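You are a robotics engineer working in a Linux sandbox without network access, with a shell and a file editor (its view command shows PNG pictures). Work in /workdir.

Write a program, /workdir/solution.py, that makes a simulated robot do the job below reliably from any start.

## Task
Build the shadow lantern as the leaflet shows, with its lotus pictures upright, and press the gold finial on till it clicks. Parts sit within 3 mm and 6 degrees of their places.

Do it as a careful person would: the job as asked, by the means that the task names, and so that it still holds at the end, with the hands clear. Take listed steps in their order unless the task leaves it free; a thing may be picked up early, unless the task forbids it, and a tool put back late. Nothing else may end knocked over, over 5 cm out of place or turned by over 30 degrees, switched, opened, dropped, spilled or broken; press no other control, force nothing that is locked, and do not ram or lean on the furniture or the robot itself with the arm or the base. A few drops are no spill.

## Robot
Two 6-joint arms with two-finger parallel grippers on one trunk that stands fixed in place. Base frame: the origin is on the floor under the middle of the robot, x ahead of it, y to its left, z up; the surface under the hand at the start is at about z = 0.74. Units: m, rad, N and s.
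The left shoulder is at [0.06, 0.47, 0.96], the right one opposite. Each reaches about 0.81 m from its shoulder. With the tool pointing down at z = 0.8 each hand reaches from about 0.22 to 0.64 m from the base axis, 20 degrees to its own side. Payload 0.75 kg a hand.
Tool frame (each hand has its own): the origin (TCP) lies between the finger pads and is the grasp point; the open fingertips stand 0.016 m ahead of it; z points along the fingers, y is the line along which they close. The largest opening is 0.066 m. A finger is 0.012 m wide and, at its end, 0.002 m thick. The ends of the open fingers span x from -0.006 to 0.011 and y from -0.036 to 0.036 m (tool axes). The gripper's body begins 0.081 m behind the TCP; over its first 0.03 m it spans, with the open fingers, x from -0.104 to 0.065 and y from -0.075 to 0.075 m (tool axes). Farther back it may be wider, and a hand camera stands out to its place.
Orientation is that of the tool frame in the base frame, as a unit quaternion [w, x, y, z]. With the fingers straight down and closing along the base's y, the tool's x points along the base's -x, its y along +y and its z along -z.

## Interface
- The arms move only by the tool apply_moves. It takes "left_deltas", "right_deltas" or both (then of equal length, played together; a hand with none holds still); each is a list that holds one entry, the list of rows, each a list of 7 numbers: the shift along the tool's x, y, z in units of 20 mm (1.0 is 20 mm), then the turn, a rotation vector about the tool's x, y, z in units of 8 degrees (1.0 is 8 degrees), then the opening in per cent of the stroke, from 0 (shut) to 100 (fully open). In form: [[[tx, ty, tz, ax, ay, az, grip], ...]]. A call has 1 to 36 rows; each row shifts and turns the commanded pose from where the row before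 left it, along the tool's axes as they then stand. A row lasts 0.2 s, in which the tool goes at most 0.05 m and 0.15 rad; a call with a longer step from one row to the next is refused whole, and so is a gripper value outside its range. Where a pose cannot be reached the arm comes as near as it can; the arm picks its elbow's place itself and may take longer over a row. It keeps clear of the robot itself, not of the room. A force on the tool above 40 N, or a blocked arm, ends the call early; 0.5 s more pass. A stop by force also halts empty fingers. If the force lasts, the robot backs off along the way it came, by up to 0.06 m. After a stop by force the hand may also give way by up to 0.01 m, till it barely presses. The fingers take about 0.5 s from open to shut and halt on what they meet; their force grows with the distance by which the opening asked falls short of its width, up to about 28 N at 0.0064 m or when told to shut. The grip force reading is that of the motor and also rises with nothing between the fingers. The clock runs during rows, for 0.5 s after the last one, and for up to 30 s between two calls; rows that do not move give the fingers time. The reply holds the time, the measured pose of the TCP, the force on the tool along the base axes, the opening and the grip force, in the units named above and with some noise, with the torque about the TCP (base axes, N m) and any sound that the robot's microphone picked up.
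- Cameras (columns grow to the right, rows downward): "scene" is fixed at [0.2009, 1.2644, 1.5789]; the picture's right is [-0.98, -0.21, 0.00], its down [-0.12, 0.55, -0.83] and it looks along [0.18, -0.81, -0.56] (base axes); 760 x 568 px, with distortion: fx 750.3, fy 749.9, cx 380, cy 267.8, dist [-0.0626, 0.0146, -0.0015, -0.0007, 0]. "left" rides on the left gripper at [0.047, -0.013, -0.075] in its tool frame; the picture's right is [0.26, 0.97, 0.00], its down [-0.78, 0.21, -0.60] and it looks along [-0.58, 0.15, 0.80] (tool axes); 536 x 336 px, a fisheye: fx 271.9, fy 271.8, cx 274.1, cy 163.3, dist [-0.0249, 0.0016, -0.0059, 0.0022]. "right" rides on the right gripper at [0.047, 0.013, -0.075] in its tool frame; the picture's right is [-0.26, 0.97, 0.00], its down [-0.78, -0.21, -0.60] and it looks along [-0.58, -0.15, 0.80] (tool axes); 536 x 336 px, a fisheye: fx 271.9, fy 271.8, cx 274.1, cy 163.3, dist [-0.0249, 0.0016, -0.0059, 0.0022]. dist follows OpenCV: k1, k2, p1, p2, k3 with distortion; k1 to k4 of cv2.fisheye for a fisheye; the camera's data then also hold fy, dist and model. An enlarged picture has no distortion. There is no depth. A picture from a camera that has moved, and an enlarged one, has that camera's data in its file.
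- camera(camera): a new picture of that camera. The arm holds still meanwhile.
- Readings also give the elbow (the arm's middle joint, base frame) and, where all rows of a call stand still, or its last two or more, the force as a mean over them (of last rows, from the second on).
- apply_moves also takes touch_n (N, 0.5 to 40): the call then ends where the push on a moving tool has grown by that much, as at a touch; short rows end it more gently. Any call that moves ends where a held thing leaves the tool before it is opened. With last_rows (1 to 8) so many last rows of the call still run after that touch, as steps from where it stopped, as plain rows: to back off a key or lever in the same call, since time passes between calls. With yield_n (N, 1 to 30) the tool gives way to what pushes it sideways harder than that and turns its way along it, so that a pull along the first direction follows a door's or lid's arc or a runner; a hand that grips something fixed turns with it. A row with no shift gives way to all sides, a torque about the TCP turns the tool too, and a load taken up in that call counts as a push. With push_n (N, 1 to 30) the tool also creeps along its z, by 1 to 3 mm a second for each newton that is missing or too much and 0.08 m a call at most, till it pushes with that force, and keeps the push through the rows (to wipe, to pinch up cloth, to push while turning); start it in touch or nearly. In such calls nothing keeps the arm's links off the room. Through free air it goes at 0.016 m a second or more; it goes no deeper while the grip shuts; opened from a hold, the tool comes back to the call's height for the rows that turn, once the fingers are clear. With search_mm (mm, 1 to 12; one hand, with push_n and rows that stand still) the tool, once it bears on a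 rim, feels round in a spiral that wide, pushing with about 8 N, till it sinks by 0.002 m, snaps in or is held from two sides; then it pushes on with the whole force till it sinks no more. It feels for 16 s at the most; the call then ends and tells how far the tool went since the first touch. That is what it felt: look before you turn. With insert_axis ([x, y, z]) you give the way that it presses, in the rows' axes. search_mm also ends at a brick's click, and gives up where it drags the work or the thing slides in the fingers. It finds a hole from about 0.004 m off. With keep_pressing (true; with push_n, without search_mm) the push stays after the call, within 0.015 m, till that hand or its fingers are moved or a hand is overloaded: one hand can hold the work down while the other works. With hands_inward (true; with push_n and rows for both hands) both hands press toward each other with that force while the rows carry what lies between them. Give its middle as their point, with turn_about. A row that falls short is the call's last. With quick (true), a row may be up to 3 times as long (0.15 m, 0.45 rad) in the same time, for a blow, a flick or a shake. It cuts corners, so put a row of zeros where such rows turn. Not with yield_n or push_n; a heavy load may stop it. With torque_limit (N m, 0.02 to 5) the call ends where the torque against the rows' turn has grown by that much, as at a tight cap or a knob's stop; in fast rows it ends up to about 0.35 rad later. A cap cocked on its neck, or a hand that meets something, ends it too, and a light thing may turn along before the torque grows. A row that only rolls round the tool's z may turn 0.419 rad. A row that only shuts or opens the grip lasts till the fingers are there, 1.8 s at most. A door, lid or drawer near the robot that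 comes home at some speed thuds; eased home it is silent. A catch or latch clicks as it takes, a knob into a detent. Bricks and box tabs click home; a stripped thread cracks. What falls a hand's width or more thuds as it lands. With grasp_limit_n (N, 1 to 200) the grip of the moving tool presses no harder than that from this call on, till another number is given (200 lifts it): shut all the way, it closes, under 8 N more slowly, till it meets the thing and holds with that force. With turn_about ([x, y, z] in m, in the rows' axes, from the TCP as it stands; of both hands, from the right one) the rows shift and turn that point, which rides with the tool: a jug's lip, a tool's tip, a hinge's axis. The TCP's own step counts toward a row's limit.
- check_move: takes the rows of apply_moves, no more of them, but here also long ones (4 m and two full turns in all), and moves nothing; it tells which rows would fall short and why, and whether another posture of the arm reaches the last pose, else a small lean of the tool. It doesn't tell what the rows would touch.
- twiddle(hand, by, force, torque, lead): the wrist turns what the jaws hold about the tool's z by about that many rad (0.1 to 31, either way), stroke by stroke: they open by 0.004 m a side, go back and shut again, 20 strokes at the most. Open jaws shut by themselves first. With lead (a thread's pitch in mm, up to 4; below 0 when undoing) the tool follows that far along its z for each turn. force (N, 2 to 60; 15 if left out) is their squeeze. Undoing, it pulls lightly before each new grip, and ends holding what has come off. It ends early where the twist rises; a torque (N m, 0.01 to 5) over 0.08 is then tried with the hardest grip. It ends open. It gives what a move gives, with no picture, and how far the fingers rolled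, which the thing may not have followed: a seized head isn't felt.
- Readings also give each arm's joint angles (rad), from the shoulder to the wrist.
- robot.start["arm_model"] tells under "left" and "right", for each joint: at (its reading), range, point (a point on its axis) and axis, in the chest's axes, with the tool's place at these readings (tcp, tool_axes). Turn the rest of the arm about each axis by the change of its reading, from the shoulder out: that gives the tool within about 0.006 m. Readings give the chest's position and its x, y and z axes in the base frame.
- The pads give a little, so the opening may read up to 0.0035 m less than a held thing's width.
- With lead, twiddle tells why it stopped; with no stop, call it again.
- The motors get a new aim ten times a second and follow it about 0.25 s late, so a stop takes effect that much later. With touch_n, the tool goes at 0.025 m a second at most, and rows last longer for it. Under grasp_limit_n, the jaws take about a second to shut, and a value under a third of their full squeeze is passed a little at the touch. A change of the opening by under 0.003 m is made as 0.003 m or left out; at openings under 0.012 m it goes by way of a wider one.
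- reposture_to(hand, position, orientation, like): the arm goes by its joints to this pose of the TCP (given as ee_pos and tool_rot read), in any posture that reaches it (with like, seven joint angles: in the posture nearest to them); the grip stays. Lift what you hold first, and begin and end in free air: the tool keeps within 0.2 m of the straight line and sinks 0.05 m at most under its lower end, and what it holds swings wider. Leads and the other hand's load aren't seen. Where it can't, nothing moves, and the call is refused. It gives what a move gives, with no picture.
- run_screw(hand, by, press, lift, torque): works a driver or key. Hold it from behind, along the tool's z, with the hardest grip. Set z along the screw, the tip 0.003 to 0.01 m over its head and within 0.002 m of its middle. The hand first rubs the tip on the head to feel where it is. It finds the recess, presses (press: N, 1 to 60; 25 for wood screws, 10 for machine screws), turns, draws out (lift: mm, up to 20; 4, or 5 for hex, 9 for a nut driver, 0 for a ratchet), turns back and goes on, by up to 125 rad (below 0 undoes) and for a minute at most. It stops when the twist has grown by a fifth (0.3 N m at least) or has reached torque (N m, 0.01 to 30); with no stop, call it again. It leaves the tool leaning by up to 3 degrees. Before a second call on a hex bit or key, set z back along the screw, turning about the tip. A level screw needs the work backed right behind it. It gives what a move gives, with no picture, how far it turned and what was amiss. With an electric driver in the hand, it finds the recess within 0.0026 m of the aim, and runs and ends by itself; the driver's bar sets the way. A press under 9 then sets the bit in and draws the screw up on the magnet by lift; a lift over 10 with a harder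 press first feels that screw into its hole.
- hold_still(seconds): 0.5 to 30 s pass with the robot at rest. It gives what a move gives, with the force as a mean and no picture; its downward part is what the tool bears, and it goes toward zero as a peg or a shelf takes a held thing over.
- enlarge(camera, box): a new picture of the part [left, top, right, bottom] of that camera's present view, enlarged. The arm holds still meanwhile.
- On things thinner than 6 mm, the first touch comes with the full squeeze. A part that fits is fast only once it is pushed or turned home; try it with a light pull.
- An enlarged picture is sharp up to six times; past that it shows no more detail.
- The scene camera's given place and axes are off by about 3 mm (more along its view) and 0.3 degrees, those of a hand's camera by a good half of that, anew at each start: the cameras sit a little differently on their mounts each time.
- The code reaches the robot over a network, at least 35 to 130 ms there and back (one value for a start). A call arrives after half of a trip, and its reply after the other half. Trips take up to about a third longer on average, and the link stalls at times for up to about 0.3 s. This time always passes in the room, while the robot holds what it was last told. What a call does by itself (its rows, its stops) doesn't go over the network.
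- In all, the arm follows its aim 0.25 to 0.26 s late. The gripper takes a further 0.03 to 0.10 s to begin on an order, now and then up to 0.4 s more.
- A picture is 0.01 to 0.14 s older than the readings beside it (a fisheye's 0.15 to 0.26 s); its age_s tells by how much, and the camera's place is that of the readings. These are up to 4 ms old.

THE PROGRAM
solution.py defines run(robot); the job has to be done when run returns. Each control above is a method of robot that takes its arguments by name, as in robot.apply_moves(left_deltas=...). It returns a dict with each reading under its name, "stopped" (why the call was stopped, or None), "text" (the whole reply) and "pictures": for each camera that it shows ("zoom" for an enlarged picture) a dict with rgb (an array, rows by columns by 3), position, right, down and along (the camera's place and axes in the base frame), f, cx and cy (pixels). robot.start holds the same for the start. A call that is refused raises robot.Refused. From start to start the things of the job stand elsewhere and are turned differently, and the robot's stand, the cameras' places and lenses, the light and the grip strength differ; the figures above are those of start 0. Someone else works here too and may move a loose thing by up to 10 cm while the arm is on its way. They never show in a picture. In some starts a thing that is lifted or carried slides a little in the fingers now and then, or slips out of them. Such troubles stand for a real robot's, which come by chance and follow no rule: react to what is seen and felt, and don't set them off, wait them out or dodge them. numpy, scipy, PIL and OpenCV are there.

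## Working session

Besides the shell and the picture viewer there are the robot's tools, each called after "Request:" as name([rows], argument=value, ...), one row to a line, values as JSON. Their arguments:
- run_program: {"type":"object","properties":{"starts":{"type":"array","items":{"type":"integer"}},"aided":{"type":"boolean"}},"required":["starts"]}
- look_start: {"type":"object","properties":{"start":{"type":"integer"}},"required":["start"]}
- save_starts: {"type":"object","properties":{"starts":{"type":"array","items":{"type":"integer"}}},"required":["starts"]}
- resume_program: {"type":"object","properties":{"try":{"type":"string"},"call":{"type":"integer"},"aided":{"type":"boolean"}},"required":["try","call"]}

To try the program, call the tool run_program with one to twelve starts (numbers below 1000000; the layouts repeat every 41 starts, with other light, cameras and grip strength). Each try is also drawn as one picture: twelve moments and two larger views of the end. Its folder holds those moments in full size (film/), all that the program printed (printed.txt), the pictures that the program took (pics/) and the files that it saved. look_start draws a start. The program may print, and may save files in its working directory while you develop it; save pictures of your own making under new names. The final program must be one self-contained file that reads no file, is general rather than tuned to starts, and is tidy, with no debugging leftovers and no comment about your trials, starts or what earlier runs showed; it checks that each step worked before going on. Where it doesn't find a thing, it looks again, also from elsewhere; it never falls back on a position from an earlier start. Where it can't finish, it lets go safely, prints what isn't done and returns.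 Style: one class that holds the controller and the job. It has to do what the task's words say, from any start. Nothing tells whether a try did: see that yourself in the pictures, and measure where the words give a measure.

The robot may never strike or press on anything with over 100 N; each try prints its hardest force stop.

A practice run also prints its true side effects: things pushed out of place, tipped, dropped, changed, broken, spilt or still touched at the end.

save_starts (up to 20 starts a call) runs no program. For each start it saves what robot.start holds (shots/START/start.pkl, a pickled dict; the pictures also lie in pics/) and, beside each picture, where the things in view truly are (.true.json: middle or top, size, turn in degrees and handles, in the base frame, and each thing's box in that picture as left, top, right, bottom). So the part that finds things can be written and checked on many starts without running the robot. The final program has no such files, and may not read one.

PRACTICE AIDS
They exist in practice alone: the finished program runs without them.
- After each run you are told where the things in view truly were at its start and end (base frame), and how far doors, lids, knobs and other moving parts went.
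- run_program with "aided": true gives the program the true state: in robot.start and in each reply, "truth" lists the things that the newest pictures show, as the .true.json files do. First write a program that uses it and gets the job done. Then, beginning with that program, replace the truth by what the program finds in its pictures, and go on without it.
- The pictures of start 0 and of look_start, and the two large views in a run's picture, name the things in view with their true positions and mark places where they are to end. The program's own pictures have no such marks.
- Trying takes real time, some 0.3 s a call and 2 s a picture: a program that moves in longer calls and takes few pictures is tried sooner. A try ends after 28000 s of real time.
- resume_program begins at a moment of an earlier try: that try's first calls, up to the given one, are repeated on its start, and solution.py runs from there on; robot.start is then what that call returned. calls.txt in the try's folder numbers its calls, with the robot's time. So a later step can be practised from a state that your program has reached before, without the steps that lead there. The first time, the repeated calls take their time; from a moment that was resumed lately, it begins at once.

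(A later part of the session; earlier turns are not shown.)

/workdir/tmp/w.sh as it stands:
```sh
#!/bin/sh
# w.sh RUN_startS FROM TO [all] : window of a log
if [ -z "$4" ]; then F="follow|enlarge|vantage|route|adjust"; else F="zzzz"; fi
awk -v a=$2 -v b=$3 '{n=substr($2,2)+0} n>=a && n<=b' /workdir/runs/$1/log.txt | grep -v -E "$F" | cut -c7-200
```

```bash
cd /workdir && cat src/g_job.py
```

```text
    # Handling the parts.

    def forget(self, part):
        """Notes that a part is no longer where it was thought to be."""
        attach(part, None)
        if part in self.things:
            self.things.remove(part)

    def search(self, part):
        """Finds a lost part: in its rack, near the place where it was last, or anywhere on the table."""
        if part.parent is not None:
            self.relocate(part.parent)
            if self.examine(part, leaning(part.pose), 0.012):
                return
        centre = np.append(middle(part)[:2], TABLE)
        self.keep_out = LOOSE_THINGS + [body("trace", part.shape, world(part))] * (part in self.things)
        self.forget(part)
        arm = self.nearest(centre)
        self.park(self.other(arm))
        views = self.look_round(arm, around(centre, 0.08), around(centre, 0.17), 0.33, (0, 35), 3, [])
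        if not self.find(part, views):
            self.take_stock()
        self.keep_out = LOOSE_THINGS

    def still_there(self, arm, part):
        """A last look at a part from just above it."""
        view = self.snap(arm, outline(part, 0.01))
        return (edge_points(view, part, self.things).telling.sum() < 60
                or self.locate([view], [part], [part.pose], 0.003, spread(0.7, 0.3, 0.3, 0.5)) > 0.25)

    def take_hold(self, arm, part, tool):
        """Comes down on a resting part and grips it; returns the pose of the tool and the free one above it."""
        self.attempts.append(tool)
        hold = inverse(world(part)) @ tool
        top = shift(z=headroom(tool, part.shape, world(part), self.way_out(part))) @ tool
        self.park(self.other(arm))
        self.reach(arm, solve(arm, top))
        self.open_fingers(arm, self.widest(arm, part, tool))
        self.glide(arm, above(tool, clear_of(tool, outline(part)[:, Z].max() + 0.01)), 0.015, pause=3)
        if not self.still_there(arm, part):
            raise RuntimeError(f"the {part.name} has been moved")
        tool = world(part) @ hold
        self.settle(arm, above(tool, clear_of(tool, outline(part)[:, Z].max())), arm.pose)
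        self.glide(arm, above(tool, 0.01), pause=0)
        self.settle(arm, tool, above(tool, 0.01))
        self.grip(arm, part)
        return tool, top

    def pick(self, part, seat):
        """Picks up a resting part by a grasp that suits the rest of its way."""
        arm, tool = self.plan_pick(part, seat)
        tool, top = self.take_hold(arm, part, tool)
        self.glide(arm, shift(z=0.02) @ tool, pause=0)
        self.glide(arm, top, 0.015, pause=0)

    def draw_board(self, panel, stretch):
        """Slides the panel board nearer by a stretch, holding it by one of its panels."""
        board, slot = panel.parent, panel.pose
        if not self.examine(panel, leaning(slot), 0.009):
            raise RuntimeError(f"the {panel.name} is not in its rack")
        options = self.pick_options(panel)
        side, *index = np.unravel_index(options.costs.argmin(), options.costs.shape)
        arm, pull = self.arms[side], shift(*-stretch * board.pose[:3, Y])
        tool, top = self.take_hold(arm, panel, options.tools[tuple(index)])
        try:
            self.glide(arm, shift(*-0.01 * board.pose[:3, Y]) @ pull @ tool, 0.003, pause=3)
            self.glide(arm, pull @ tool, pause=2)
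        finally:
            self.release(arm)
            board.pose, panel.pose, panel.parent = pull @ board.pose, slot, board
        self.glide(arm, pull @ top, 0.015)
        self.relocate(board)

    def make_room(self, part):
        """Draws the panel board a little nearer if its panels bar the way to a part behind them."""
        panels = [panel for panel in self.parts if panel.shape is PANEL and panel.parent not in (None, self.base)]
        if panels and part not in panels and length(middle(part) - middle(panels[0].parent)) < 0.35:
            board = panels[0].parent
            stretch = 0.032 - length((board.pose - board.found)[:3, 3])
            riders = [thing for thing in self.parts if thing.parent is None and thing is not part
                      and outside(BOARD, apply(inverse(board.pose), middle(thing) * [1, 1, 0] + [0, 0, 0.745])) < 0.02]
            for rider in riders:
                attach(rider, board)
            try:
                if self.is_screened(part, board, stretch):
                    self.draw_board(min(panels, key=lambda panel: length(middle(panel) - middle(part))
                                        + 0.05 * self.pick_options(panel).costs.min()), stretch)
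            finally:
                for rider in riders:
                    attach(rider, None)

    def fit_load(self, views, part, carriers):
        """Fits a load, which may have slid in the fingers, and what carries its seat to some views, the last of
        them from the hand that holds it; tells whether they were seen clearly."""
        before = [(node, node.pose) for node in [part, *carriers]]
        free = [(part, np.array([3 * MM, MM, 3 * MM, 1.5 * DEGREE, 4 * DEGREE, 1.5 * DEGREE]))]
        for carrier in carriers[:1]:
            free.append((carrier, spread(2, 0.01, 0.001, 1.5) if carrier is self.base else spread(1.5, 0.7, 0.4, 1.5)))
            self.locate(views, carriers, [carrier.pose, *yawed(carrier.pose, -3, 3, 6)], 0.008, free[1][1])
            fit(views[:-1], carriers, [(view, spread(1, 1, 0.2, 0.2)) for view in views[:-1]], self.things)
        for most, radius in (20, 0.012), (100, 0.03):
            pivots = turn(Y, np.array(sorted(range(-most, most + 1, 4), key=abs)) * DEGREE)
            if self.locate(views, [part], pivots @ before[0][1], radius, free[0][1], 4) > 0.6:
                break
        free += [(view, spread(1, 1, 0.2, 0.2)) for view in views[:-1]] + [(views[-1], spread(0.3, 0.3, 0.08, 0.08))]
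        fit(views, [part, *carriers], free, self.things, (2 * MM, 1.2 * MM, 0.8 * MM, 0.8 * MM))
        if all(agreement(views, things, self.things) > 0.45 for things in ([part], carriers) if things):
            return True
        for node, pose in before:
            node.pose = pose
        return False

    def sight_load(self, arm, seat, count):
        """Looks at the load and its seat with both hands, the free one from so many new sides."""
        part, watcher = arm.load, self.other(arm)
        carriers = [seat.parent] if seat and seat.parent else []
        carriers += [thing for thing in self.things if thing.shape is POST and thing.parent in carriers]
        focus = np.vstack([outline(part), outline(part)[::2]])
        if carriers:
            mouth = apply(shift(z=seat.mouth) @ world(seat), around(np.zeros(3), min(part.shape.radius, 0.055)))
            ground = apply(world(carriers[0]), around(np.array([0, 0, 0.028]), 0.04 + 0.4 * part.shape.radius))
            focus = np.vstack([focus, mouth, mouth, ground])
        frame = np.vstack([focus + 0.012 * side for side in np.vstack([np.eye(3), -np.eye(3)])])
        views = self.look_round(watcher, focus, frame, 0.12 + 0.7 * np.ptp(focus, axis=0).max(), (45, 85), count,
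                                [part, *carriers], arm.pose[:3, Y])
        return self.fit_load([*(views or [self.snap(watcher, frame)]), self.snap(arm, frame)], part, carriers)

    def hand_over(self, giver, way):
        """Passes the load to the other hand in the air."""
        part, taker = giver.load, self.other(giver)
        self.park(taker)
        self.reach(giver, solve(giver, way.tool))
        if not self.sight_load(giver, None, 2):
            raise RuntimeError(f"the {part.name} was not seen clearly")
        self.reach(taker, solve(taker, world(part) @ way.take @ shift(z=-0.05)))
        self.open_fingers(taker, opening(part.kind.thickness, 8))
        self.glide(taker, world(part) @ way.take @ shift(z=-0.012), 0.01, pause=0)
        self.settle(taker, world(part) @ way.take, world(part) @ way.take @ shift(z=-0.012))
        self.grip(taker, part)
        self.release(giver)
        self.glide(giver, giver.pose @ shift(z=-0.05), 0.01, pause=0)
        self.park(giver)

    def place(self, arm, way):
        """Puts the load on a seat and lets go of it. It has to be seen entering the seat; from then on the seat
        guides it, and it is only drawn back if it is felt or seen to stick."""
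        part, seat = arm.load, way.seat
        spot = inverse(world(seat)) @ way.tool @ part.pose
        drop = spot[Z, 3] if seat.parent else 0
        spot[:3, 3] = 0

        def tool(height=0.0):
            return shift(z=height) @ world(seat) @ spot @ inverse(part.pose)

        def looks_right(height, guided, count):
            held, goal = part.pose, shift(z=height) @ world(seat) @ spot
            seen = self.sight_load(arm, seat, count)
            miss, part.pose = world(part) - goal, held
            if guided:
                return miss[Z, 3] < 8 * MM
            return seen and length(miss[:2, 3]) < 3.5 * MM and miss[Z, 3] < 4 * MM and length(miss[:, Z]) < 4 * DEGREE

        def goes_down(height, step, guided):
            arrived = self.lower(arm, tool(height), step)
            return self.clicked or arrived and any(looks_right(height, guided, count) for count in (0, 2))

        self.clicked = False
        self.attempts.append(way.tool)
        lift = headroom(tool(), part.shape, world(seat), seat.mouth)
        self.park(self.other(arm))
        self.reach(arm, solve(arm, tool(lift)))
        arm.reserved = solve(arm, tool(np.array([0, lift / 2, lift])))
        clicks = part.shape is FINIAL and seat.parent
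        stages = [(max(drop + bool(clicks) * 4 * MM, seat.mouth - 0.028), 0.006, False)]
        stages += [(drop, 0.012, True)] * (seat.mouth > 0.03)
        for _ in range(5):
            hover = tool(seat.mouth + 0.017)
            self.glide(arm, hover, 0.008)
            if not self.sight_load(arm, seat, 2):
                raise RuntimeError(f"the {part.name} was not seen clearly")
            if length(difference(tool(seat.mouth + 0.017), hover) / spread(6, 6, 4, 4)) < 1:
                foot = apply(part.pose, np.outer([-0.7, 0.7], [part.shape.high[X], 0, 0]))
                self.settle(arm, tool(seat.mouth + 0.005), tool(seat.mouth + 0.017), foot, 2)
                if all(goes_down(*stage) for stage in stages):
                    break
        else:
            raise RuntimeError(f"the {part.name} does not go into its place")
        if clicks:
            self.press(arm, tool())
        top = tool(lift)
        self.release(arm)
        part.pose = world(seat) @ spot
        self.glide(arm, shift(z=0.02) @ forward(arm, arm.wish), pause=0)
        self.glide(arm, top, 0.015, pause=2)
        arm.reserved = []

    def press(self, arm, tool):
        """Presses the load straight down, harder and harder, till it clicks."""
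        goal = solve(arm, tool)
        for force in range(4, 33, 4):
            if not self.clicked:
                self.follow(arm, [goal + yielding(arm, goal, arm.load.pose[:3, 3], np.array([0, 0, -force]))], pause=2)
        self.follow(arm, [goal], pause=2)
        if not self.clicked:
            raise RuntimeError(f"the {arm.load.name} does not click")

    def check_seat(self, part, seat):
        """Looks whether a part sits in its place, from new sides if in doubt, and makes it a piece of the lantern."""
        part.pose, part.parent = seat.pose, seat.parent
        if part not in self.things:
            self.things.append(part)
        frame, centre = outline(part, 0.04), shift(*part.shape.centre)
        poses = shift(z=np.array([0, 5, 10, 15, 24]) * MM) @ seat.pose
        for enough in 0.7, 0.45:
            part.pose = seat.pose
            if enough > 0.5:
                views = [self.snap(arm, frame) for arm in self.arms]
            else:
                arm = self.nearest(middle(part))
                self.park(self.other(arm))
                views = self.look_round(arm, outline(part), frame, 0.17 + part.shape.radius, (25, 70), 3, [part],
                                        world(part)[:3, Y] if part.shape is PANEL else None)
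            fit(views, [seat.parent], [(view, spread(1.5, 1.5, 0.3, 0.3)) for view in views], self.things)
            score = self.locate(views, [part], poses, 0.006, spread(1.5, 2.5, 2, 2), len(poses))
            miss = difference(part.pose @ centre, seat.pose @ centre)
            if score > enough and length(miss[:3]) < 3 * MM and length(miss[3:5]) < 5 * DEGREE:
                part.pose, seat.part = part.pose if part.shape is ROOF else seat.pose, part
                return True
        attach(part, None)
        return False

    def lift_clear(self, arm):
        """Lifts the hand till it is clear of all things."""
        arm.reserved = []
        self.follow(arm, [], pause=3)
        if not arm.load and not arm.grip:
            self.open_fingers(arm, opening(arm.width / MM, 6))
        postures = solve(arm, shift(z=np.arange(0, 0.16, 0.01)) @ forward(arm, arm.wish))
        postures = postures[np.isfinite(strain(postures))]
        if len(postures):
            self.follow(arm, postures[:np.minimum(self.room(arm, postures), 0.02).argmax() + 1])
        if not arm.in_step:
            self.synchronise(arm)

    def recover(self):
        """After a mishap, lifts both hands clear and looks where the base is."""
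        for arm in self.arms:
            self.lift_clear(arm)
        self.relocate(self.base)

    def advance(self, part, seat):
        """Takes a part one step nearer to its seat; tells whether it has arrived."""
        if part.parent not in self.arms:
            over_seat = seat.ready and length((middle(part) - middle(seat))[:2]) < 0.02
            if over_seat and (self.clicked or part.shape is not FINIAL) and self.check_seat(part, seat):
                return True
            if part not in self.things or not self.examine(part, leaning(part.pose), 0.009):
                self.search(part)
            self.make_room(part)
            self.pick(part, seat)
        arm = part.parent
        way = self.plan(part, seat, [(arm, inverse(part.pose)[None], np.zeros(1))])
        if way.seat is None:
            self.hand_over(arm, way)
        else:
            self.place(arm, way)
        return not seat.ready

    def install(self, seat):
        """Brings a part to a seat, going on from the state of things after each mishap."""
        placed = [other.part for other in self.seats]
        part = min((part for part in self.parts if part.kind is seat.kind and part not in placed),
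                   key=lambda part: length(middle(part) - self.nearest(middle(part)).shoulder))
        troubled = False
        for _ in range(12):
            try:
                if troubled:
                    self.recover()
                troubled = False
                if self.advance(part, seat):
                    return
            except RuntimeError as mishap:
                print(f"Trying again, since {mishap}.")
                troubled = True
        raise LookupError(f"the {part.name} could not be put in its place")

    def inspect_posts(self):
        """Makes sure that no post has left its hole while the panels went in."""
        for seat in self.seats:
            if seat.name == "post" and not any(self.check_seat(seat.part, seat) for _ in range(3)):
                seat.part = None
                raise LookupError("a post has left its hole and cannot get back past the panels")

    def build(self):
        """Fills the seats in the leaflet's order; of equal ones, that farthest from the arms comes first."""
        def rank(seat):
            point = world(seat)[:3, 3]
            return list(KINDS).index(seat.name), -length(point - self.nearest(point).shoulder)

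        roof, top = self.seats[-2:]
        for seat in sorted(self.seats, key=rank):
            if seat.name == "post" and self.will_be_hemmed_in(self.parts[-1]):
                self.install(top)
            if seat is roof:
                self.inspect_posts()
            if seat is top and not top.ready:
                top.parent, top.pose, top.ready = roof.part, inverse(roof.pose) @ top.pose, True
            if not seat.part:
                self.install(seat)

    def put_aside(self, arm):
        """Sets the load down on the nearest free spot that the arm can reach."""
        part = arm.load
        for spot in sorted(self.free_spots(part), key=lambda spot: length(spot[:3, 3] - middle(part))):
            costs, tools = self.seating(arm, part, inverse(part.pose)[None], Record(pose=spot, parent=None, mouth=0.0))
            top = shift(z=headroom(tools[0], part.shape, spot)) @ tools[0]
            if np.isfinite(costs[0]) and self.travel(arm, solve(arm, top)):
                self.lower(arm, tools[0], 0.015)
                self.release(arm)
                self.glide(arm, top, 0.015)
                return

    def withdraw(self):
        """Empties both hands and takes them clear of the work."""
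        for arm in self.arms:
            try:
                self.lift_clear(arm)
                if arm.load:
                    self.put_aside(arm)
                self.park(arm)
            except (RuntimeError, self.robot.Refused) as mishap:
                print(f"The {arm.name} hand stays where it is, since {mishap}.")

    def run(self):
        try:
            for arm in self.arms:
                self.synchronise(arm)
            self.calibrate()
            self.take_stock()
            self.build()
        except (LookupError, RuntimeError, self.robot.Refused) as failure:
            print(f"Giving up, since {failure}.")
        self.withdraw()
        missing = [seat.name for seat in self.seats if not seat.part]
        print("Not in place: " + ", ".join(missing) + "." if missing else "The lantern is built.")


def run(robot):
    LanternBuilder(robot).run()
```

```bash
cd /workdir && cat src/d_motion.py
```

```text
class LanternBuilder:
    """Controls both arms and builds the lantern."""

    def __init__(self, robot):
        self.robot = robot
        self.random = np.random.default_rng(0)
        self.arms = [make_arm(name, robot.start) for name in ("left", "right")]
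        self.things = []
        self.keep_out = UNSURVEYED
        self.base = body("base", BASE)
        self.parts = [Record(name=f"{name} {k + 1}", kind=kind, shape=kind.shape, pose=None, parent=None)
                      for (name, kind), count in zip(KINDS.items(), (2, 1, 4, 4, 1, 1)) for k in range(count)]
        self.seats = [*[make_seat("tea light", self.base, x, 0, 7.5, 0, 20) for x in (-27, 27)],
                      make_seat("drum", self.base, 0, 0, 66, 0, 52),
                      *[make_seat("post", self.base, x, y, 7.5, 0, 20) for x, y in CORNERS],
                      *[make_seat("panel", self.base, 0, y, 27.3, 0, 135) for y in (-55, 55)],
                      *[make_seat("panel", self.base, x, 0, 27.3, 90, 135) for x in (-55, 55)],
                      make_seat("roof", self.base, 0, 0, 147.5, 0, 15),
                      make_seat("finial", self.base, 0, 0, 191.5, 0, 9)]
        self.seats[-1].ready = False
        self.clicked = False
        self.attempts = []
        self.note(robot.start)

    # Moving the arms.

    def note(self, reply):
        """Takes over the readings of a reply."""
        for arm in self.arms:
            arm.reading = make_pose(reply[arm.name + "_ee_pos"], reply[arm.name + "_tool_rot"])
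            arm.angles = reply[arm.name + "_joint angles"]
            arm.width = reply[arm.name + "_width"]
            arm.push = reply[arm.name + "_contact_force"][Z]
            arm.joints = solve(arm.given, arm.reading) + arm.offsets
            arm.pose = forward(arm, arm.joints)
        for sound in re.findall(r"\b(snap|click|pop)\b", reply.get("text", "")):
            self.clicked = sound != "pop" and self.seats[-1].ready
        self.reply = reply

    def other(self, arm):
        return self.arms[arm is self.arms[0]]

    def nearest(self, point):
        return min(self.arms, key=lambda arm: length(arm.shoulder - point))

    def bodies(self, arm, joints=None):
        width = round(arm.width / MM)
        shapes = UPPER_ARM, FOREARM, gripper(width, width)
        poses = links(arm, arm.joints if joints is None else joints)
        return [body(arm.name, shape, pose) for shape, pose in zip(shapes, poses)]

    def obstacles(self, *ignored):
        return FURNITURE + [thing for thing in self.things if not any(rides_on(thing, x) for x in ignored)]

    def room(self, arm, postures):
        """For each posture, the distance of the arm and its load from everything else."""
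        upper, fore, tool = links(arm, postures)
        other = self.other(arm)
        other_arm = [link for joints in [other.joints, *other.reserved] for link in self.bodies(other, joints)]
        obstacles = self.keep_out + self.obstacles(arm) + other_arm
        hand = self.bodies(arm)[2].shape
        gaps = [clearance(hand, tool, obstacles), clearance(FOREARM, fore, obstacles),
                clearance(UPPER_ARM, upper, other_arm), leeway(arm, hand, postures) + 0.01]
        if arm.load:
            gaps.append(clearance(arm.load.shape, tool @ arm.load.pose, obstacles))
        return np.min(gaps, axis=0)

    def synchronise(self, arm):
        """Gives the arm an absolute command near its present pose, so that relative rows start from a known one."""
        position = np.round(arm.reading[:3, 3] + [0, 0, 0.01], 3).tolist()
        orientation = self.reply[arm.name + "_tool_rot"]
        try:
            self.note(self.robot.reposture_to(hand=arm.name, position=position, orientation=orientation,
                                              like=arm.angles))
            arm.command, arm.in_step = make_pose(position, orientation), True
        except self.robot.Refused:
            arm.command, arm.in_step = arm.reading, False
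        arm.aim, arm.wish = solve(arm.given, arm.command), arm.joints

    def play(self, arm, tools, **options):
        """Commands a row for each pose of the tool, and watches that the arm follows and no load is lost."""
        rows = [row_to(arm, tool) for tool in tools]
        self.note(self.robot.apply_moves(**{arm.name + "_deltas": [rows]}, **options))
        miss, trouble = difference(arm.reading, arm.command), self.reply["stopped"]
        if length(miss[:3]) > 0.06 or length(miss[3:]) > 0.15 or "out of reach" in self.reply["text"]:
            trouble = trouble or "it has not followed its command"
        for hand in self.arms:
            if hand.load and hand.width < hand.load.kind.thickness * MM / 2:
                trouble = f"the {hand.load.name} has slipped out"
                self.forget(hand.load)
                hand.load = None
        if trouble:
            self.synchronise(arm)
            raise RuntimeError(f"the {arm.name} arm was halted: {trouble}")

    def follow(self, arm, path, pause=1, **options):
        """Leads the arm through postures, aiming ahead of each joint by the lag that friction and weight cause."""
        aims = [arm.aim]
        for joints in path:
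            arm.rising = np.where(np.abs(joints - arm.wish) > 1e-4, joints > arm.wish, arm.rising)
            arm.wish = joints
            aim = joints - arm.offsets - sag(joints) + np.choose(arm.rising, arm.lag + [-FRICTION, FRICTION])
            count = int(rows_needed(forward(arm, np.array([aims[-1], aim])))[0]) + 1
            aims.extend(np.linspace(aims[-1], aim, count + 1)[1:])
        arm.aim = aims[-1]
        tools = forward(arm.given, np.array(aims[1:] + [arm.aim] * pause))
        for first in range(0, len(tools), 36):
            self.play(arm, tools[first:first + 36], **options)

    def route(self, arm, goal, margin):
        """The stops of a free way to a posture, or None."""
        ends = np.array([arm.wish, goal])
        tools = forward(arm, ends)
        end_gaps = self.room(arm, ends)
        lifted = solve(arm, shift(z=np.array([[0.03], [0.07], [0.12], [0.18]])) @ tools).reshape(-1, 6)
        share = self.random.choice([0, 0.5, 1], (60, 1))
        raised = ends[0] + share * (goal - ends[0]) + self.random.normal([0, -0.35, 0.1, 0, 0, 0], 0.25, (60, 6))
        stops = np.vstack([lifted, raised, HOME])
        stops = np.vstack([ends, stops[np.isfinite(strain(stops))]])

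        def free(postures):
            away = length(forward(arm, postures)[:, None, :3, 3] - tools[:, :3, 3])
            return self.room(arm, postures) >= np.minimum(margin, (0.8 * end_gaps - MM + 0.08 * away).min(1))

        if free(between(*ends)).all():
            return [goal]
        stops = stops[free(stops)]
        costs = length((stops[:, None] - stops) * [1, 1, 1, 0.4, 0.4, 0.2]) + 0.2
        costs[0, 1] = 0
        cleared = set()
        for _ in range(80):
            before = dijkstra(costs, indices=0, return_predecessors=True)[1]
            if before[1] < 0:
                break
            chain = [1]
            while chain[0]:
                chain.insert(0, before[chain[0]])
            for leg in zip(chain, chain[1:]):
                if leg not in cleared and not free(between(*stops[list(leg)])).all():
                    costs[leg] = 0
                    break
                cleared.add(leg)
            else:
                return list(stops[chain[1:]])
        return None

    def travel(self, arm, goal, pause=0):
        """Takes the arm to a posture on a free way; tells whether there was one."""
        stops = self.route(arm, goal, 0.02) or self.route(arm, goal, 0.01)
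        if stops:
            arm.lag[:] = 0
            self.follow(arm, np.vstack([paced(arm, *leg) for leg in zip([arm.wish] + stops, stops)]), pause)
        return bool(stops)

    def reach(self, arm, joints):
        if not self.travel(arm, joints):
            raise RuntimeError(f"the {arm.name} arm has no free way")

    def park(self, arm):
        if np.abs(arm.wish - HOME).max() > 0.1:
            self.reach(arm, HOME)

    def glide(self, arm, tool, step=0.005, pause=1):
        """Moves the tool in a straight line."""
        start = forward(arm, arm.wish)
        change = difference(tool, start)
        count = int(max(length(change[:3]), 0.15 * length(change[3:])) / step) + 1
        path = [nudged(start, change * (k + 1) / count) for k in range(count)]
        self.follow(arm, solve(arm, np.array(path)), pause)

    def learn(self, arm, gain):
        """Corrects the lag of the joints, for the way each last turned, by a share of their present miss."""
        arm.lag[arm.rising, range(6)] += gain * (arm.wish - arm.joints)
        arm.lag = np.clip(arm.lag, -0.035, 0.035)

    def settle(self, arm, tool, start, points=np.zeros(3), least=1):
        """Strokes the tool from start to a pose at least so many times, till some points of it arrive on target."""
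        goal = solve(arm, tool)
        back = solve(arm, start) - goal
        back = np.copysign(np.maximum(np.abs(back), 0.6 * FRICTION), back)
        for stroke in range(12):
            self.follow(arm, goal + np.outer([1, 1, 0.75, 0.5, 0.25, 0], back), pause=3)
            misses = apply(arm.pose, points) - apply(tool, points)
            if arm.pose[Z, 3] > tool[Z, 3] + 5 * MM and (arm.push > 7 or stroke > 3):
                raise RuntimeError(f"the {arm.name} hand has met something")
            self.learn(arm, max(1 / (1.3 + stroke), 0.2))
            if stroke + 1 >= least and length(misses * [1, 1, 0.4]).max() < max(1.1, 0.5 + 0.12 * stroke) * MM:
                return
        raise RuntimeError(f"the {arm.name} hand does not come to rest on its target")

    def wiggle(self, arm):
        """Presses the foot of the load gently to all sides, so that it slides off a chamfer."""
        forces = np.vstack([0.6 * turns(8)[[*range(8), 0], :3, X], np.zeros(3)])
        self.follow(arm, arm.wish + yielding(arm, arm.wish, arm.load.pose[:3, 3], forces), pause=3)

    def lower(self, arm, tool, step):
        """Lowers the tool to a pose step by step, wiggling where the load is held up; tells whether it got there."""
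        free, wiggles = arm.push, 0
        for _ in range(40):
            height, held_up = arm.pose[Z, 3] - tool[Z, 3], arm.push > free + 3
            if height < (3 if held_up else 1.5) * MM or (held_up and wiggles):
                break
            if held_up:
                self.wiggle(arm)
            else:
                self.learn(arm, 0.4 * (not wiggles))
                self.glide(arm, shift(z=max(height - step, -MM)) @ tool, 0.004, pause=3)
            wiggles = int(held_up)
        return height < 3 * MM

    def open_fingers(self, arm, width):
        """Sets the fingers to a width in millimetres."""
        arm.grip = 100 * width / OPEN
        for _ in range(4):
            if abs(arm.width / MM - width) > 2.5:
                self.follow(arm, [], pause=2)

    def grip(self, arm, part):
        """Shuts the fingers on a part and makes it the arm's load."""
        arm.grip = 0
        for _ in range(4):
            before = arm.width
            self.follow(arm, [], pause=2, grasp_limit_n=part.kind.squeeze)
            if abs(arm.width - before) < 0.7 * MM:
                break
        thickness = span(part.kind, inverse(world(part)) @ arm.pose)
        if not thickness / 2 < arm.width / MM < thickness + 3:
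            self.open_fingers(arm, opening(thickness, 8))
            raise RuntimeError(f"the {arm.name} hand missed the {part.name}")
        attach(part, arm)
        arm.load, self.attempts = part, []

    def release(self, arm):
        part, arm.load, self.attempts = arm.load, None, []
        if part.parent is arm:
            attach(part, None)
        self.open_fingers(arm, self.widest(arm, part, arm.pose))

    # Looking.

    def enlarge(self, arm, left, top, size):
        picture = self.robot.enlarge(camera=arm.name, box=[left, top, left + size, top + size])["pictures"]["zoom"]
        width = round(arm.width / MM)
        blockers = [body("fingers", fingers(width, width), arm.pose), PLATFORM, *self.bodies(self.other(arm))]
        hands = {hand.name: hand.pose for hand in self.arms}
        return make_view(arm.name, picture, arm.gains, arm.pose @ arm.mount, blockers, hands)

    def snap(self, arm, points):
        """An enlarged picture of the part of the hand camera's view that holds the points."""
        frame = np.array(arm.lens["rgb"].shape[1::-1])
        pixels = np.clip(lens_pixels(arm, arm.pose @ arm.mount, points), 0, frame)
        size = int(np.clip(np.ptp(pixels, axis=0).max(), frame[0] / 6, frame[1]))
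        left, top = np.clip((pixels.min(0) + pixels.max(0) - size) / 2, 0, frame - size).astype(int).tolist()
        return self.enlarge(arm, left, top, size)

    def panorama(self, arm):
        """Enlarged pictures of the band of the hand camera's view that lies beyond the fingers."""
        size, middle = round(0.72 * arm.lens["f"]), round(arm.lens["cx"])
        return [self.enlarge(arm, left, 0, size) for left in (middle + size // 16 - size, middle - size // 16)]

    def vantage(self, arm, points, distance, slopes, merit=None, ignored=()):
        """Takes the hand camera where it sees the points from about a distance, at a slope from the vertical within
        a range of degrees; merit rates the candidate cameras and postures. Tells whether it got there."""
        if not arm.load:
            self.open_fingers(arm, OPEN)
        limits = np.array([(-180, 180), slopes, (-180, 180), (-22, -6)]) * DEGREE
        bearings, tilts, rolls, dips = self.random.uniform(*limits.T, (6000, 4)).T
        ranges = self.random.uniform(1, 1.4, len(dips))
        cameras = (shift(*points.mean(0)) @ turn(Z, bearings) @ turn(Y, np.pi - tilts) @ shift(z=-distance * ranges)
                   @ turn(Z, rolls) @ turn(X, dips))
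        postures = solve(arm, cameras @ inverse(arm.mount))
        costs = 0.3 * strain(postures) + 2 * ranges + 0.25 * length(postures - arm.wish)
        usable = np.isfinite(costs)
        if not usable.any():
            return False
        cameras, postures, costs = cameras[usable], postures[usable], costs[usable]
        costs += 6 * cut_off(arm, cameras, points).mean(1) - (merit(cameras, postures) if merit else 0)
        best = []
        for batch in np.array_split(np.argsort(costs), len(costs) // 150 + 1):
            if len(best) < 60:
                best.extend(batch[self.room(arm, postures[batch]) > 0.025])
        best = np.array(best[:60], int)
        blockers = [thing for thing in self.things if thing not in ignored] + self.bodies(self.other(arm))
        costs[best] += [6 * hidden(cameras[k, :3, 3], points, blockers).mean() for k in best]
        return any(self.travel(arm, postures[k], pause=2) for k in best[np.argsort(costs[best])][:4])

    def look_round(self, arm, focus, frame, distance, slopes, count, ignored, facing=None):
        """Pictures of the frame points from different sides, taken where the focus points are in plain view and
        a plane with the normal facing is not seen edge on."""
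        views, earlier = [], []

        def merit(cameras, postures):
            slants = 1 if facing is None else np.abs(directions(cameras[:, :3, 3], focus.mean(0))[:, 0] @ facing)
            return novelty(arm, focus.mean(0), earlier, cameras, postures) + 2 * ramp(slants, 0.15, 0.6)

        for _ in range(count):
            if self.vantage(arm, focus, distance, slopes, merit, ignored):
                earlier.append(arm.joints)
                views.append(self.snap(arm, frame))
        return views

    def locate(self, views, things, poses, radius, slack, tries=2):
        """Seeks the first of the things within a radius of some poses and fits it; returns how well the views agree.
        A held thing is sought in the plane of the pads, any other on the level and at the heights of its slack."""
        step = max(radius / 10, 1.5 * MM)
        shifts = disc(radius, step)
        if things[0].parent in self.arms:
            shifts = shifts[:, [X, Z, Y]]
        else:
            levels = int(slack[Z] / (2 * step))
            shifts = np.vstack([shifts + [0, 0, 2 * step * level] for level in range(-levels, levels + 1)])
        scene = self.things + [thing for thing in things if thing not in self.things]
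        found, results = seek(views, things, scene, poses, shifts, max(step, 2.5 * MM)), []
        starts = [(poses[0], 1.5 * MM, 0.1)] + [(pose, 2.5 * step + MM, 0) for pose in found[:tries]]
        for things[0].pose, reach, bonus in starts:
            copies = [Record(**vars(view)) for view in views]
            free = [(things[0], slack)] + [(view, spread(0.7, 0.7, 0.15, 0.15)) for view in copies if len(views) > 1]
            fit(copies, things, free, scene, np.geomspace(reach, 0.8 * MM, 5))
            results.append((agreement(copies, things, scene), bonus, things[0].pose))
        score, _, things[0].pose = max(results, key=lambda result: result[0] + result[1])
        return score

    def examine(self, part, poses, radius):
        """Looks closely at the place where a resting part should be, from more sides if in doubt, and fits it;
        tells whether it is there."""
        part.pose, views = poses[0], []
        arm = self.nearest(middle(part))
        self.park(self.other(arm))
        for enough in 0.65, 0.5:
            focus, frame = (outline(part) + middle(part)) / 2, outline(part, radius + 0.005)
            views += self.look_round(arm, focus, frame, 0.15 + part.shape.radius, (10, 55), 2, [part])
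            score = self.locate(views, [part], poses, radius, spread(8, 10, 10, 10), 8)
            if score > enough:
                return True
            part.pose = poses[0]
            if score < 0.25:
                break
        return False
```

```bash
cd /workdir && bash tmp/w.sh 049_start563 555 563 all | cut -c1-250; bash tmp/w.sh 049_start563 578 592 all | cut -c1-250; ls runs/049_start554/o | grep -E "v21[6-9]|v22[0-9]"
```

```text
#555    enlarge left 125 -> v156 f 382 
#556    enlarge right 127 -> v157 f 520 
#556    locate [v155,v156,v157] list5 -> 0.842  cpu 1.1
#556    locate [v155,v156,v157] [panel 1] -> 0.847  
#556     agree panel 1 0.85 ['v155', 'v156', 'v157']
#556     agree base 0.85 ['v155', 'v156', 'v157']
#556   sight_load right panel -> True inhand [ 60.8  -0.2 101.2] ax[-28.9   0. ] rel [  3.2   1.9 154.3] ax[ 0.3 -0.4] base [403.8  55.7 740. ]  yaw -75.40  cpu 2.5
#557    follow right a(6, 6) -> None dq [ 1.3 10.8 16.8  2.6 11.4  6.8] e [-0.1 -1.   1.1] w 2.8 F [5.  7.1 1.9] --++-- 
#558    follow right a(6, 6) -> None dq [  0.2  -0.7 -16.1  -4.3 -13.5  -6.1] e [ 0.5 -0.6  4.3] w 2.8 F [4.  6.6 1.9] --++-- 
#559    follow right a(6, 6) -> None dq [-0.4  3.1  0.3  2.8  2.6 -1.5] e [-0.4  0.6  2.1] w 2.8 F [3.  5.  2.3] --++-- 
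#560    follow right a(6, 6) -> None dq [-1.4 -2.1 -1.5  0.6  1.8 -0.8] e [-0.4  1.  -0.5] w 2.8 F [3.8 7.2 1.8] --++-- 
#561    follow right a(6, 6) -> None dq [  2.2  -0.6 -17.3   1.1 -14.3   0.2] e [ 0.7 -0.6  5.1] w 2.8 F [3.1 3.9 1.8] --++-- 
#561   ! settle RuntimeError the right hand has met something
#561  ! place RuntimeError the right hand has met something
#561  PRINT Trying again, since the right hand has met something.
#561  > recover
#562   follow left [] -> None dq [2.6 1.6 9.5 0.4 2.3 4.2] e [2.3 0.7 2.2] w 65.9 F [-2.6  0.8  1.3] ++--+- 
#563   follow left [[-0.18, 0.37, 1.7, -1.35, 1.35, -1.82]] -> None dq [2.6 1.6 9.5 0.4 2.3 4.2] e [2.3 0.7 2.2] w 65.9 F [-1.5 -0.5 -0.6] ++--+- 
#578    enlarge right 127 -> v162 f 517 
#578    locate [v160,v161,v162] list5 -> 0.871  cpu 1.3
#578    locate [v160,v161,v162] [panel 1] -> 0.869  cpu 0.7
#578     agree panel 1 0.80 ['v160', 'v161', 'v162']
#578     agree base 0.87 ['v160', 'v161', 'v162']
#578   sight_load right panel -> True inhand [ 61.   -0.1 102. ] ax[-29.   -0.3] rel [  3.8   1.2 152. ] ax[-0.1  0.2] base [403.7  56.  740. ]  yaw -75.37  cpu 5.9
#579    follow right a(6, 6) -> None dq [ 1.   0.5  1.4  1.8 -1.  -0.6] e [-0.  -0.4 -0.1] w 2.8 F [5.9 8.1 2.3] --++-- 
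#580    follow right a(6, 6) -> None dq [ 3.   2.1 -4.7  5.  -1.4  3.3] e [ 1.  -0.2  3.2] w 2.8 F [3.2 4.9 1.2] --++-- 
#581    follow right a(6, 6) -> None dq [ 0.1 -1.  -5.8 -4.2 -5.   1.8] e [ 0.6 -0.5  0.9] w 2.8 F [5.6 7.7 1.8] --++-- 
#582    follow right a(6, 6) -> None dq [ 0.9  0.2 10.1 -1.4  5.5  2.3] e [ 0.5 -0.8 -3.3] w 2.8 F [6.4 8.3 2.3] --++-- 
#583    follow right a(6, 6) -> None dq [-1.9 -1.9  3.3 -0.6  6.2 -1.3] e [-0.3  1.1 -2. ] w 2.8 F [6.3 8.3 2.2] --++-- 
#584    follow right a(6, 6) -> None dq [-4.2 -0.  -7.  -6.2 -0.1 -7.8] e [-0.6  1.3  2. ] w 2.8 F [5.4 7.6 2.8] --++-- 
#585    follow right a(6, 6) -> None dq [ 2.5 -7.8 -5.2  3.5 -3.4  8.3] e [ 1.1  0.2 -2.6] w 2.8 F [6.6 8.4 1.9] --++-- 
#586    follow right a(6, 6) -> None dq [-0.   9.9 26.5  3.3 16.2  4.3] e [-1.1 -1.  -2.6] w 2.8 F [5.9 8.8 1.5] --++-- 
#587    follow right a(6, 6) -> None dq [-0.   3.1  4.7 -0.3  2.1 -1. ] e [-0.2 -0.4  0.2] w 2.8 F [5.9 7.1 2.3] --++-- 
#587   settle right T[ 349.5   42.9 1026.1] -> None miss [-0.2 -0.4  0.2] 
#588    follow right a(2, 6) -> None dq [-0.9  2.7  3.5 -4.6  3.7 -2. ] e [ 0.3 -0.2  0.2] w 2.8 F [4.  5.4 0.4] --++-- 
#589    follow right a(2, 6) -> None dq [-0.5  0.4 -3.1 -2.  -1.2  1.4] e [0.1 0.1 1.1] w 2.8 F [4.6 5.8 1.8] --++-- 
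#590    follow right a(2, 6) -> None dq [-0.4  0.3  0.7 -2.   2.4  1.5] e [ 0.3  0.1 -0.1] w 2.8 F [4.  6.3 1.4] --++-- 
#591    follow right a(2, 6) -> None dq [  2.8  -1.3 -18.6   3.4 -15.2  -1.6] e [ 0.8 -0.1  5.4] w 2.8 F [2.9 5.4 2.6] --++-- 
#592    follow right [[0.93, 0.61, 0.94, 0.42, 1.27, -0.97]] -> None dq [ 3.2  0.2  0.8  5.7 -0.9  6.1] e [ 0.6 -0.6  0.2] w 2.8 F [4.  6.2 1.3] --++-- 
v216_base_<genexpr>.jpg
v216_base_locate.jpg
v216_roof1_<genexpr>.jpg
v216_roof1_locate.jpg
v218_base_<genexpr>.jpg
v218_base_locate.jpg
v218_roof1_<genexpr>.jpg
v218_roof1_locate.jpg
v221_base_<genexpr>.jpg
v221_base_locate.jpg
v221_roof1_<genexpr>.jpg
v221_roof1_locate.jpg
v224_base_<genexpr>.jpg
v224_base_locate.jpg
v224_roof1_<genexpr>.jpg
v224_roof1_locate.jpg
v226_base_locate.jpg
v229_base_<genexpr>.jpg
v229_base_locate.jpg
v229_roof1_<genexpr>.jpg
v229_roof1_locate.jpg
```

```bash
cd /workdir && python3 - <<'E'
import cv2,numpy as np
fs=['runs/049_start554/o/v221_base_<genexpr>.jpg','runs/049_start554/o/v224_base_<genexpr>.jpg','runs/049_start15/o/v246_base_<genexpr>.jpg']
ims=[cv2.imread(f) for f in fs]
print([i.shape for i in ims])
W=max(i.shape[1] for i in ims)
im=np.vstack([np.pad(i,((0,0),(0,W-i.shape[1]),(0,0))) for i in ims])
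s=min(1,1500/max(im.shape[:2]))
cv2.imwrite('tmp/m.png',cv2.resize(im,None,fx=s,fy=s,interpolation=cv2.INTER_AREA))
E
```

```text
[(536, 1608, 3), (536, 1608, 3), (536, 1608, 3)]
```

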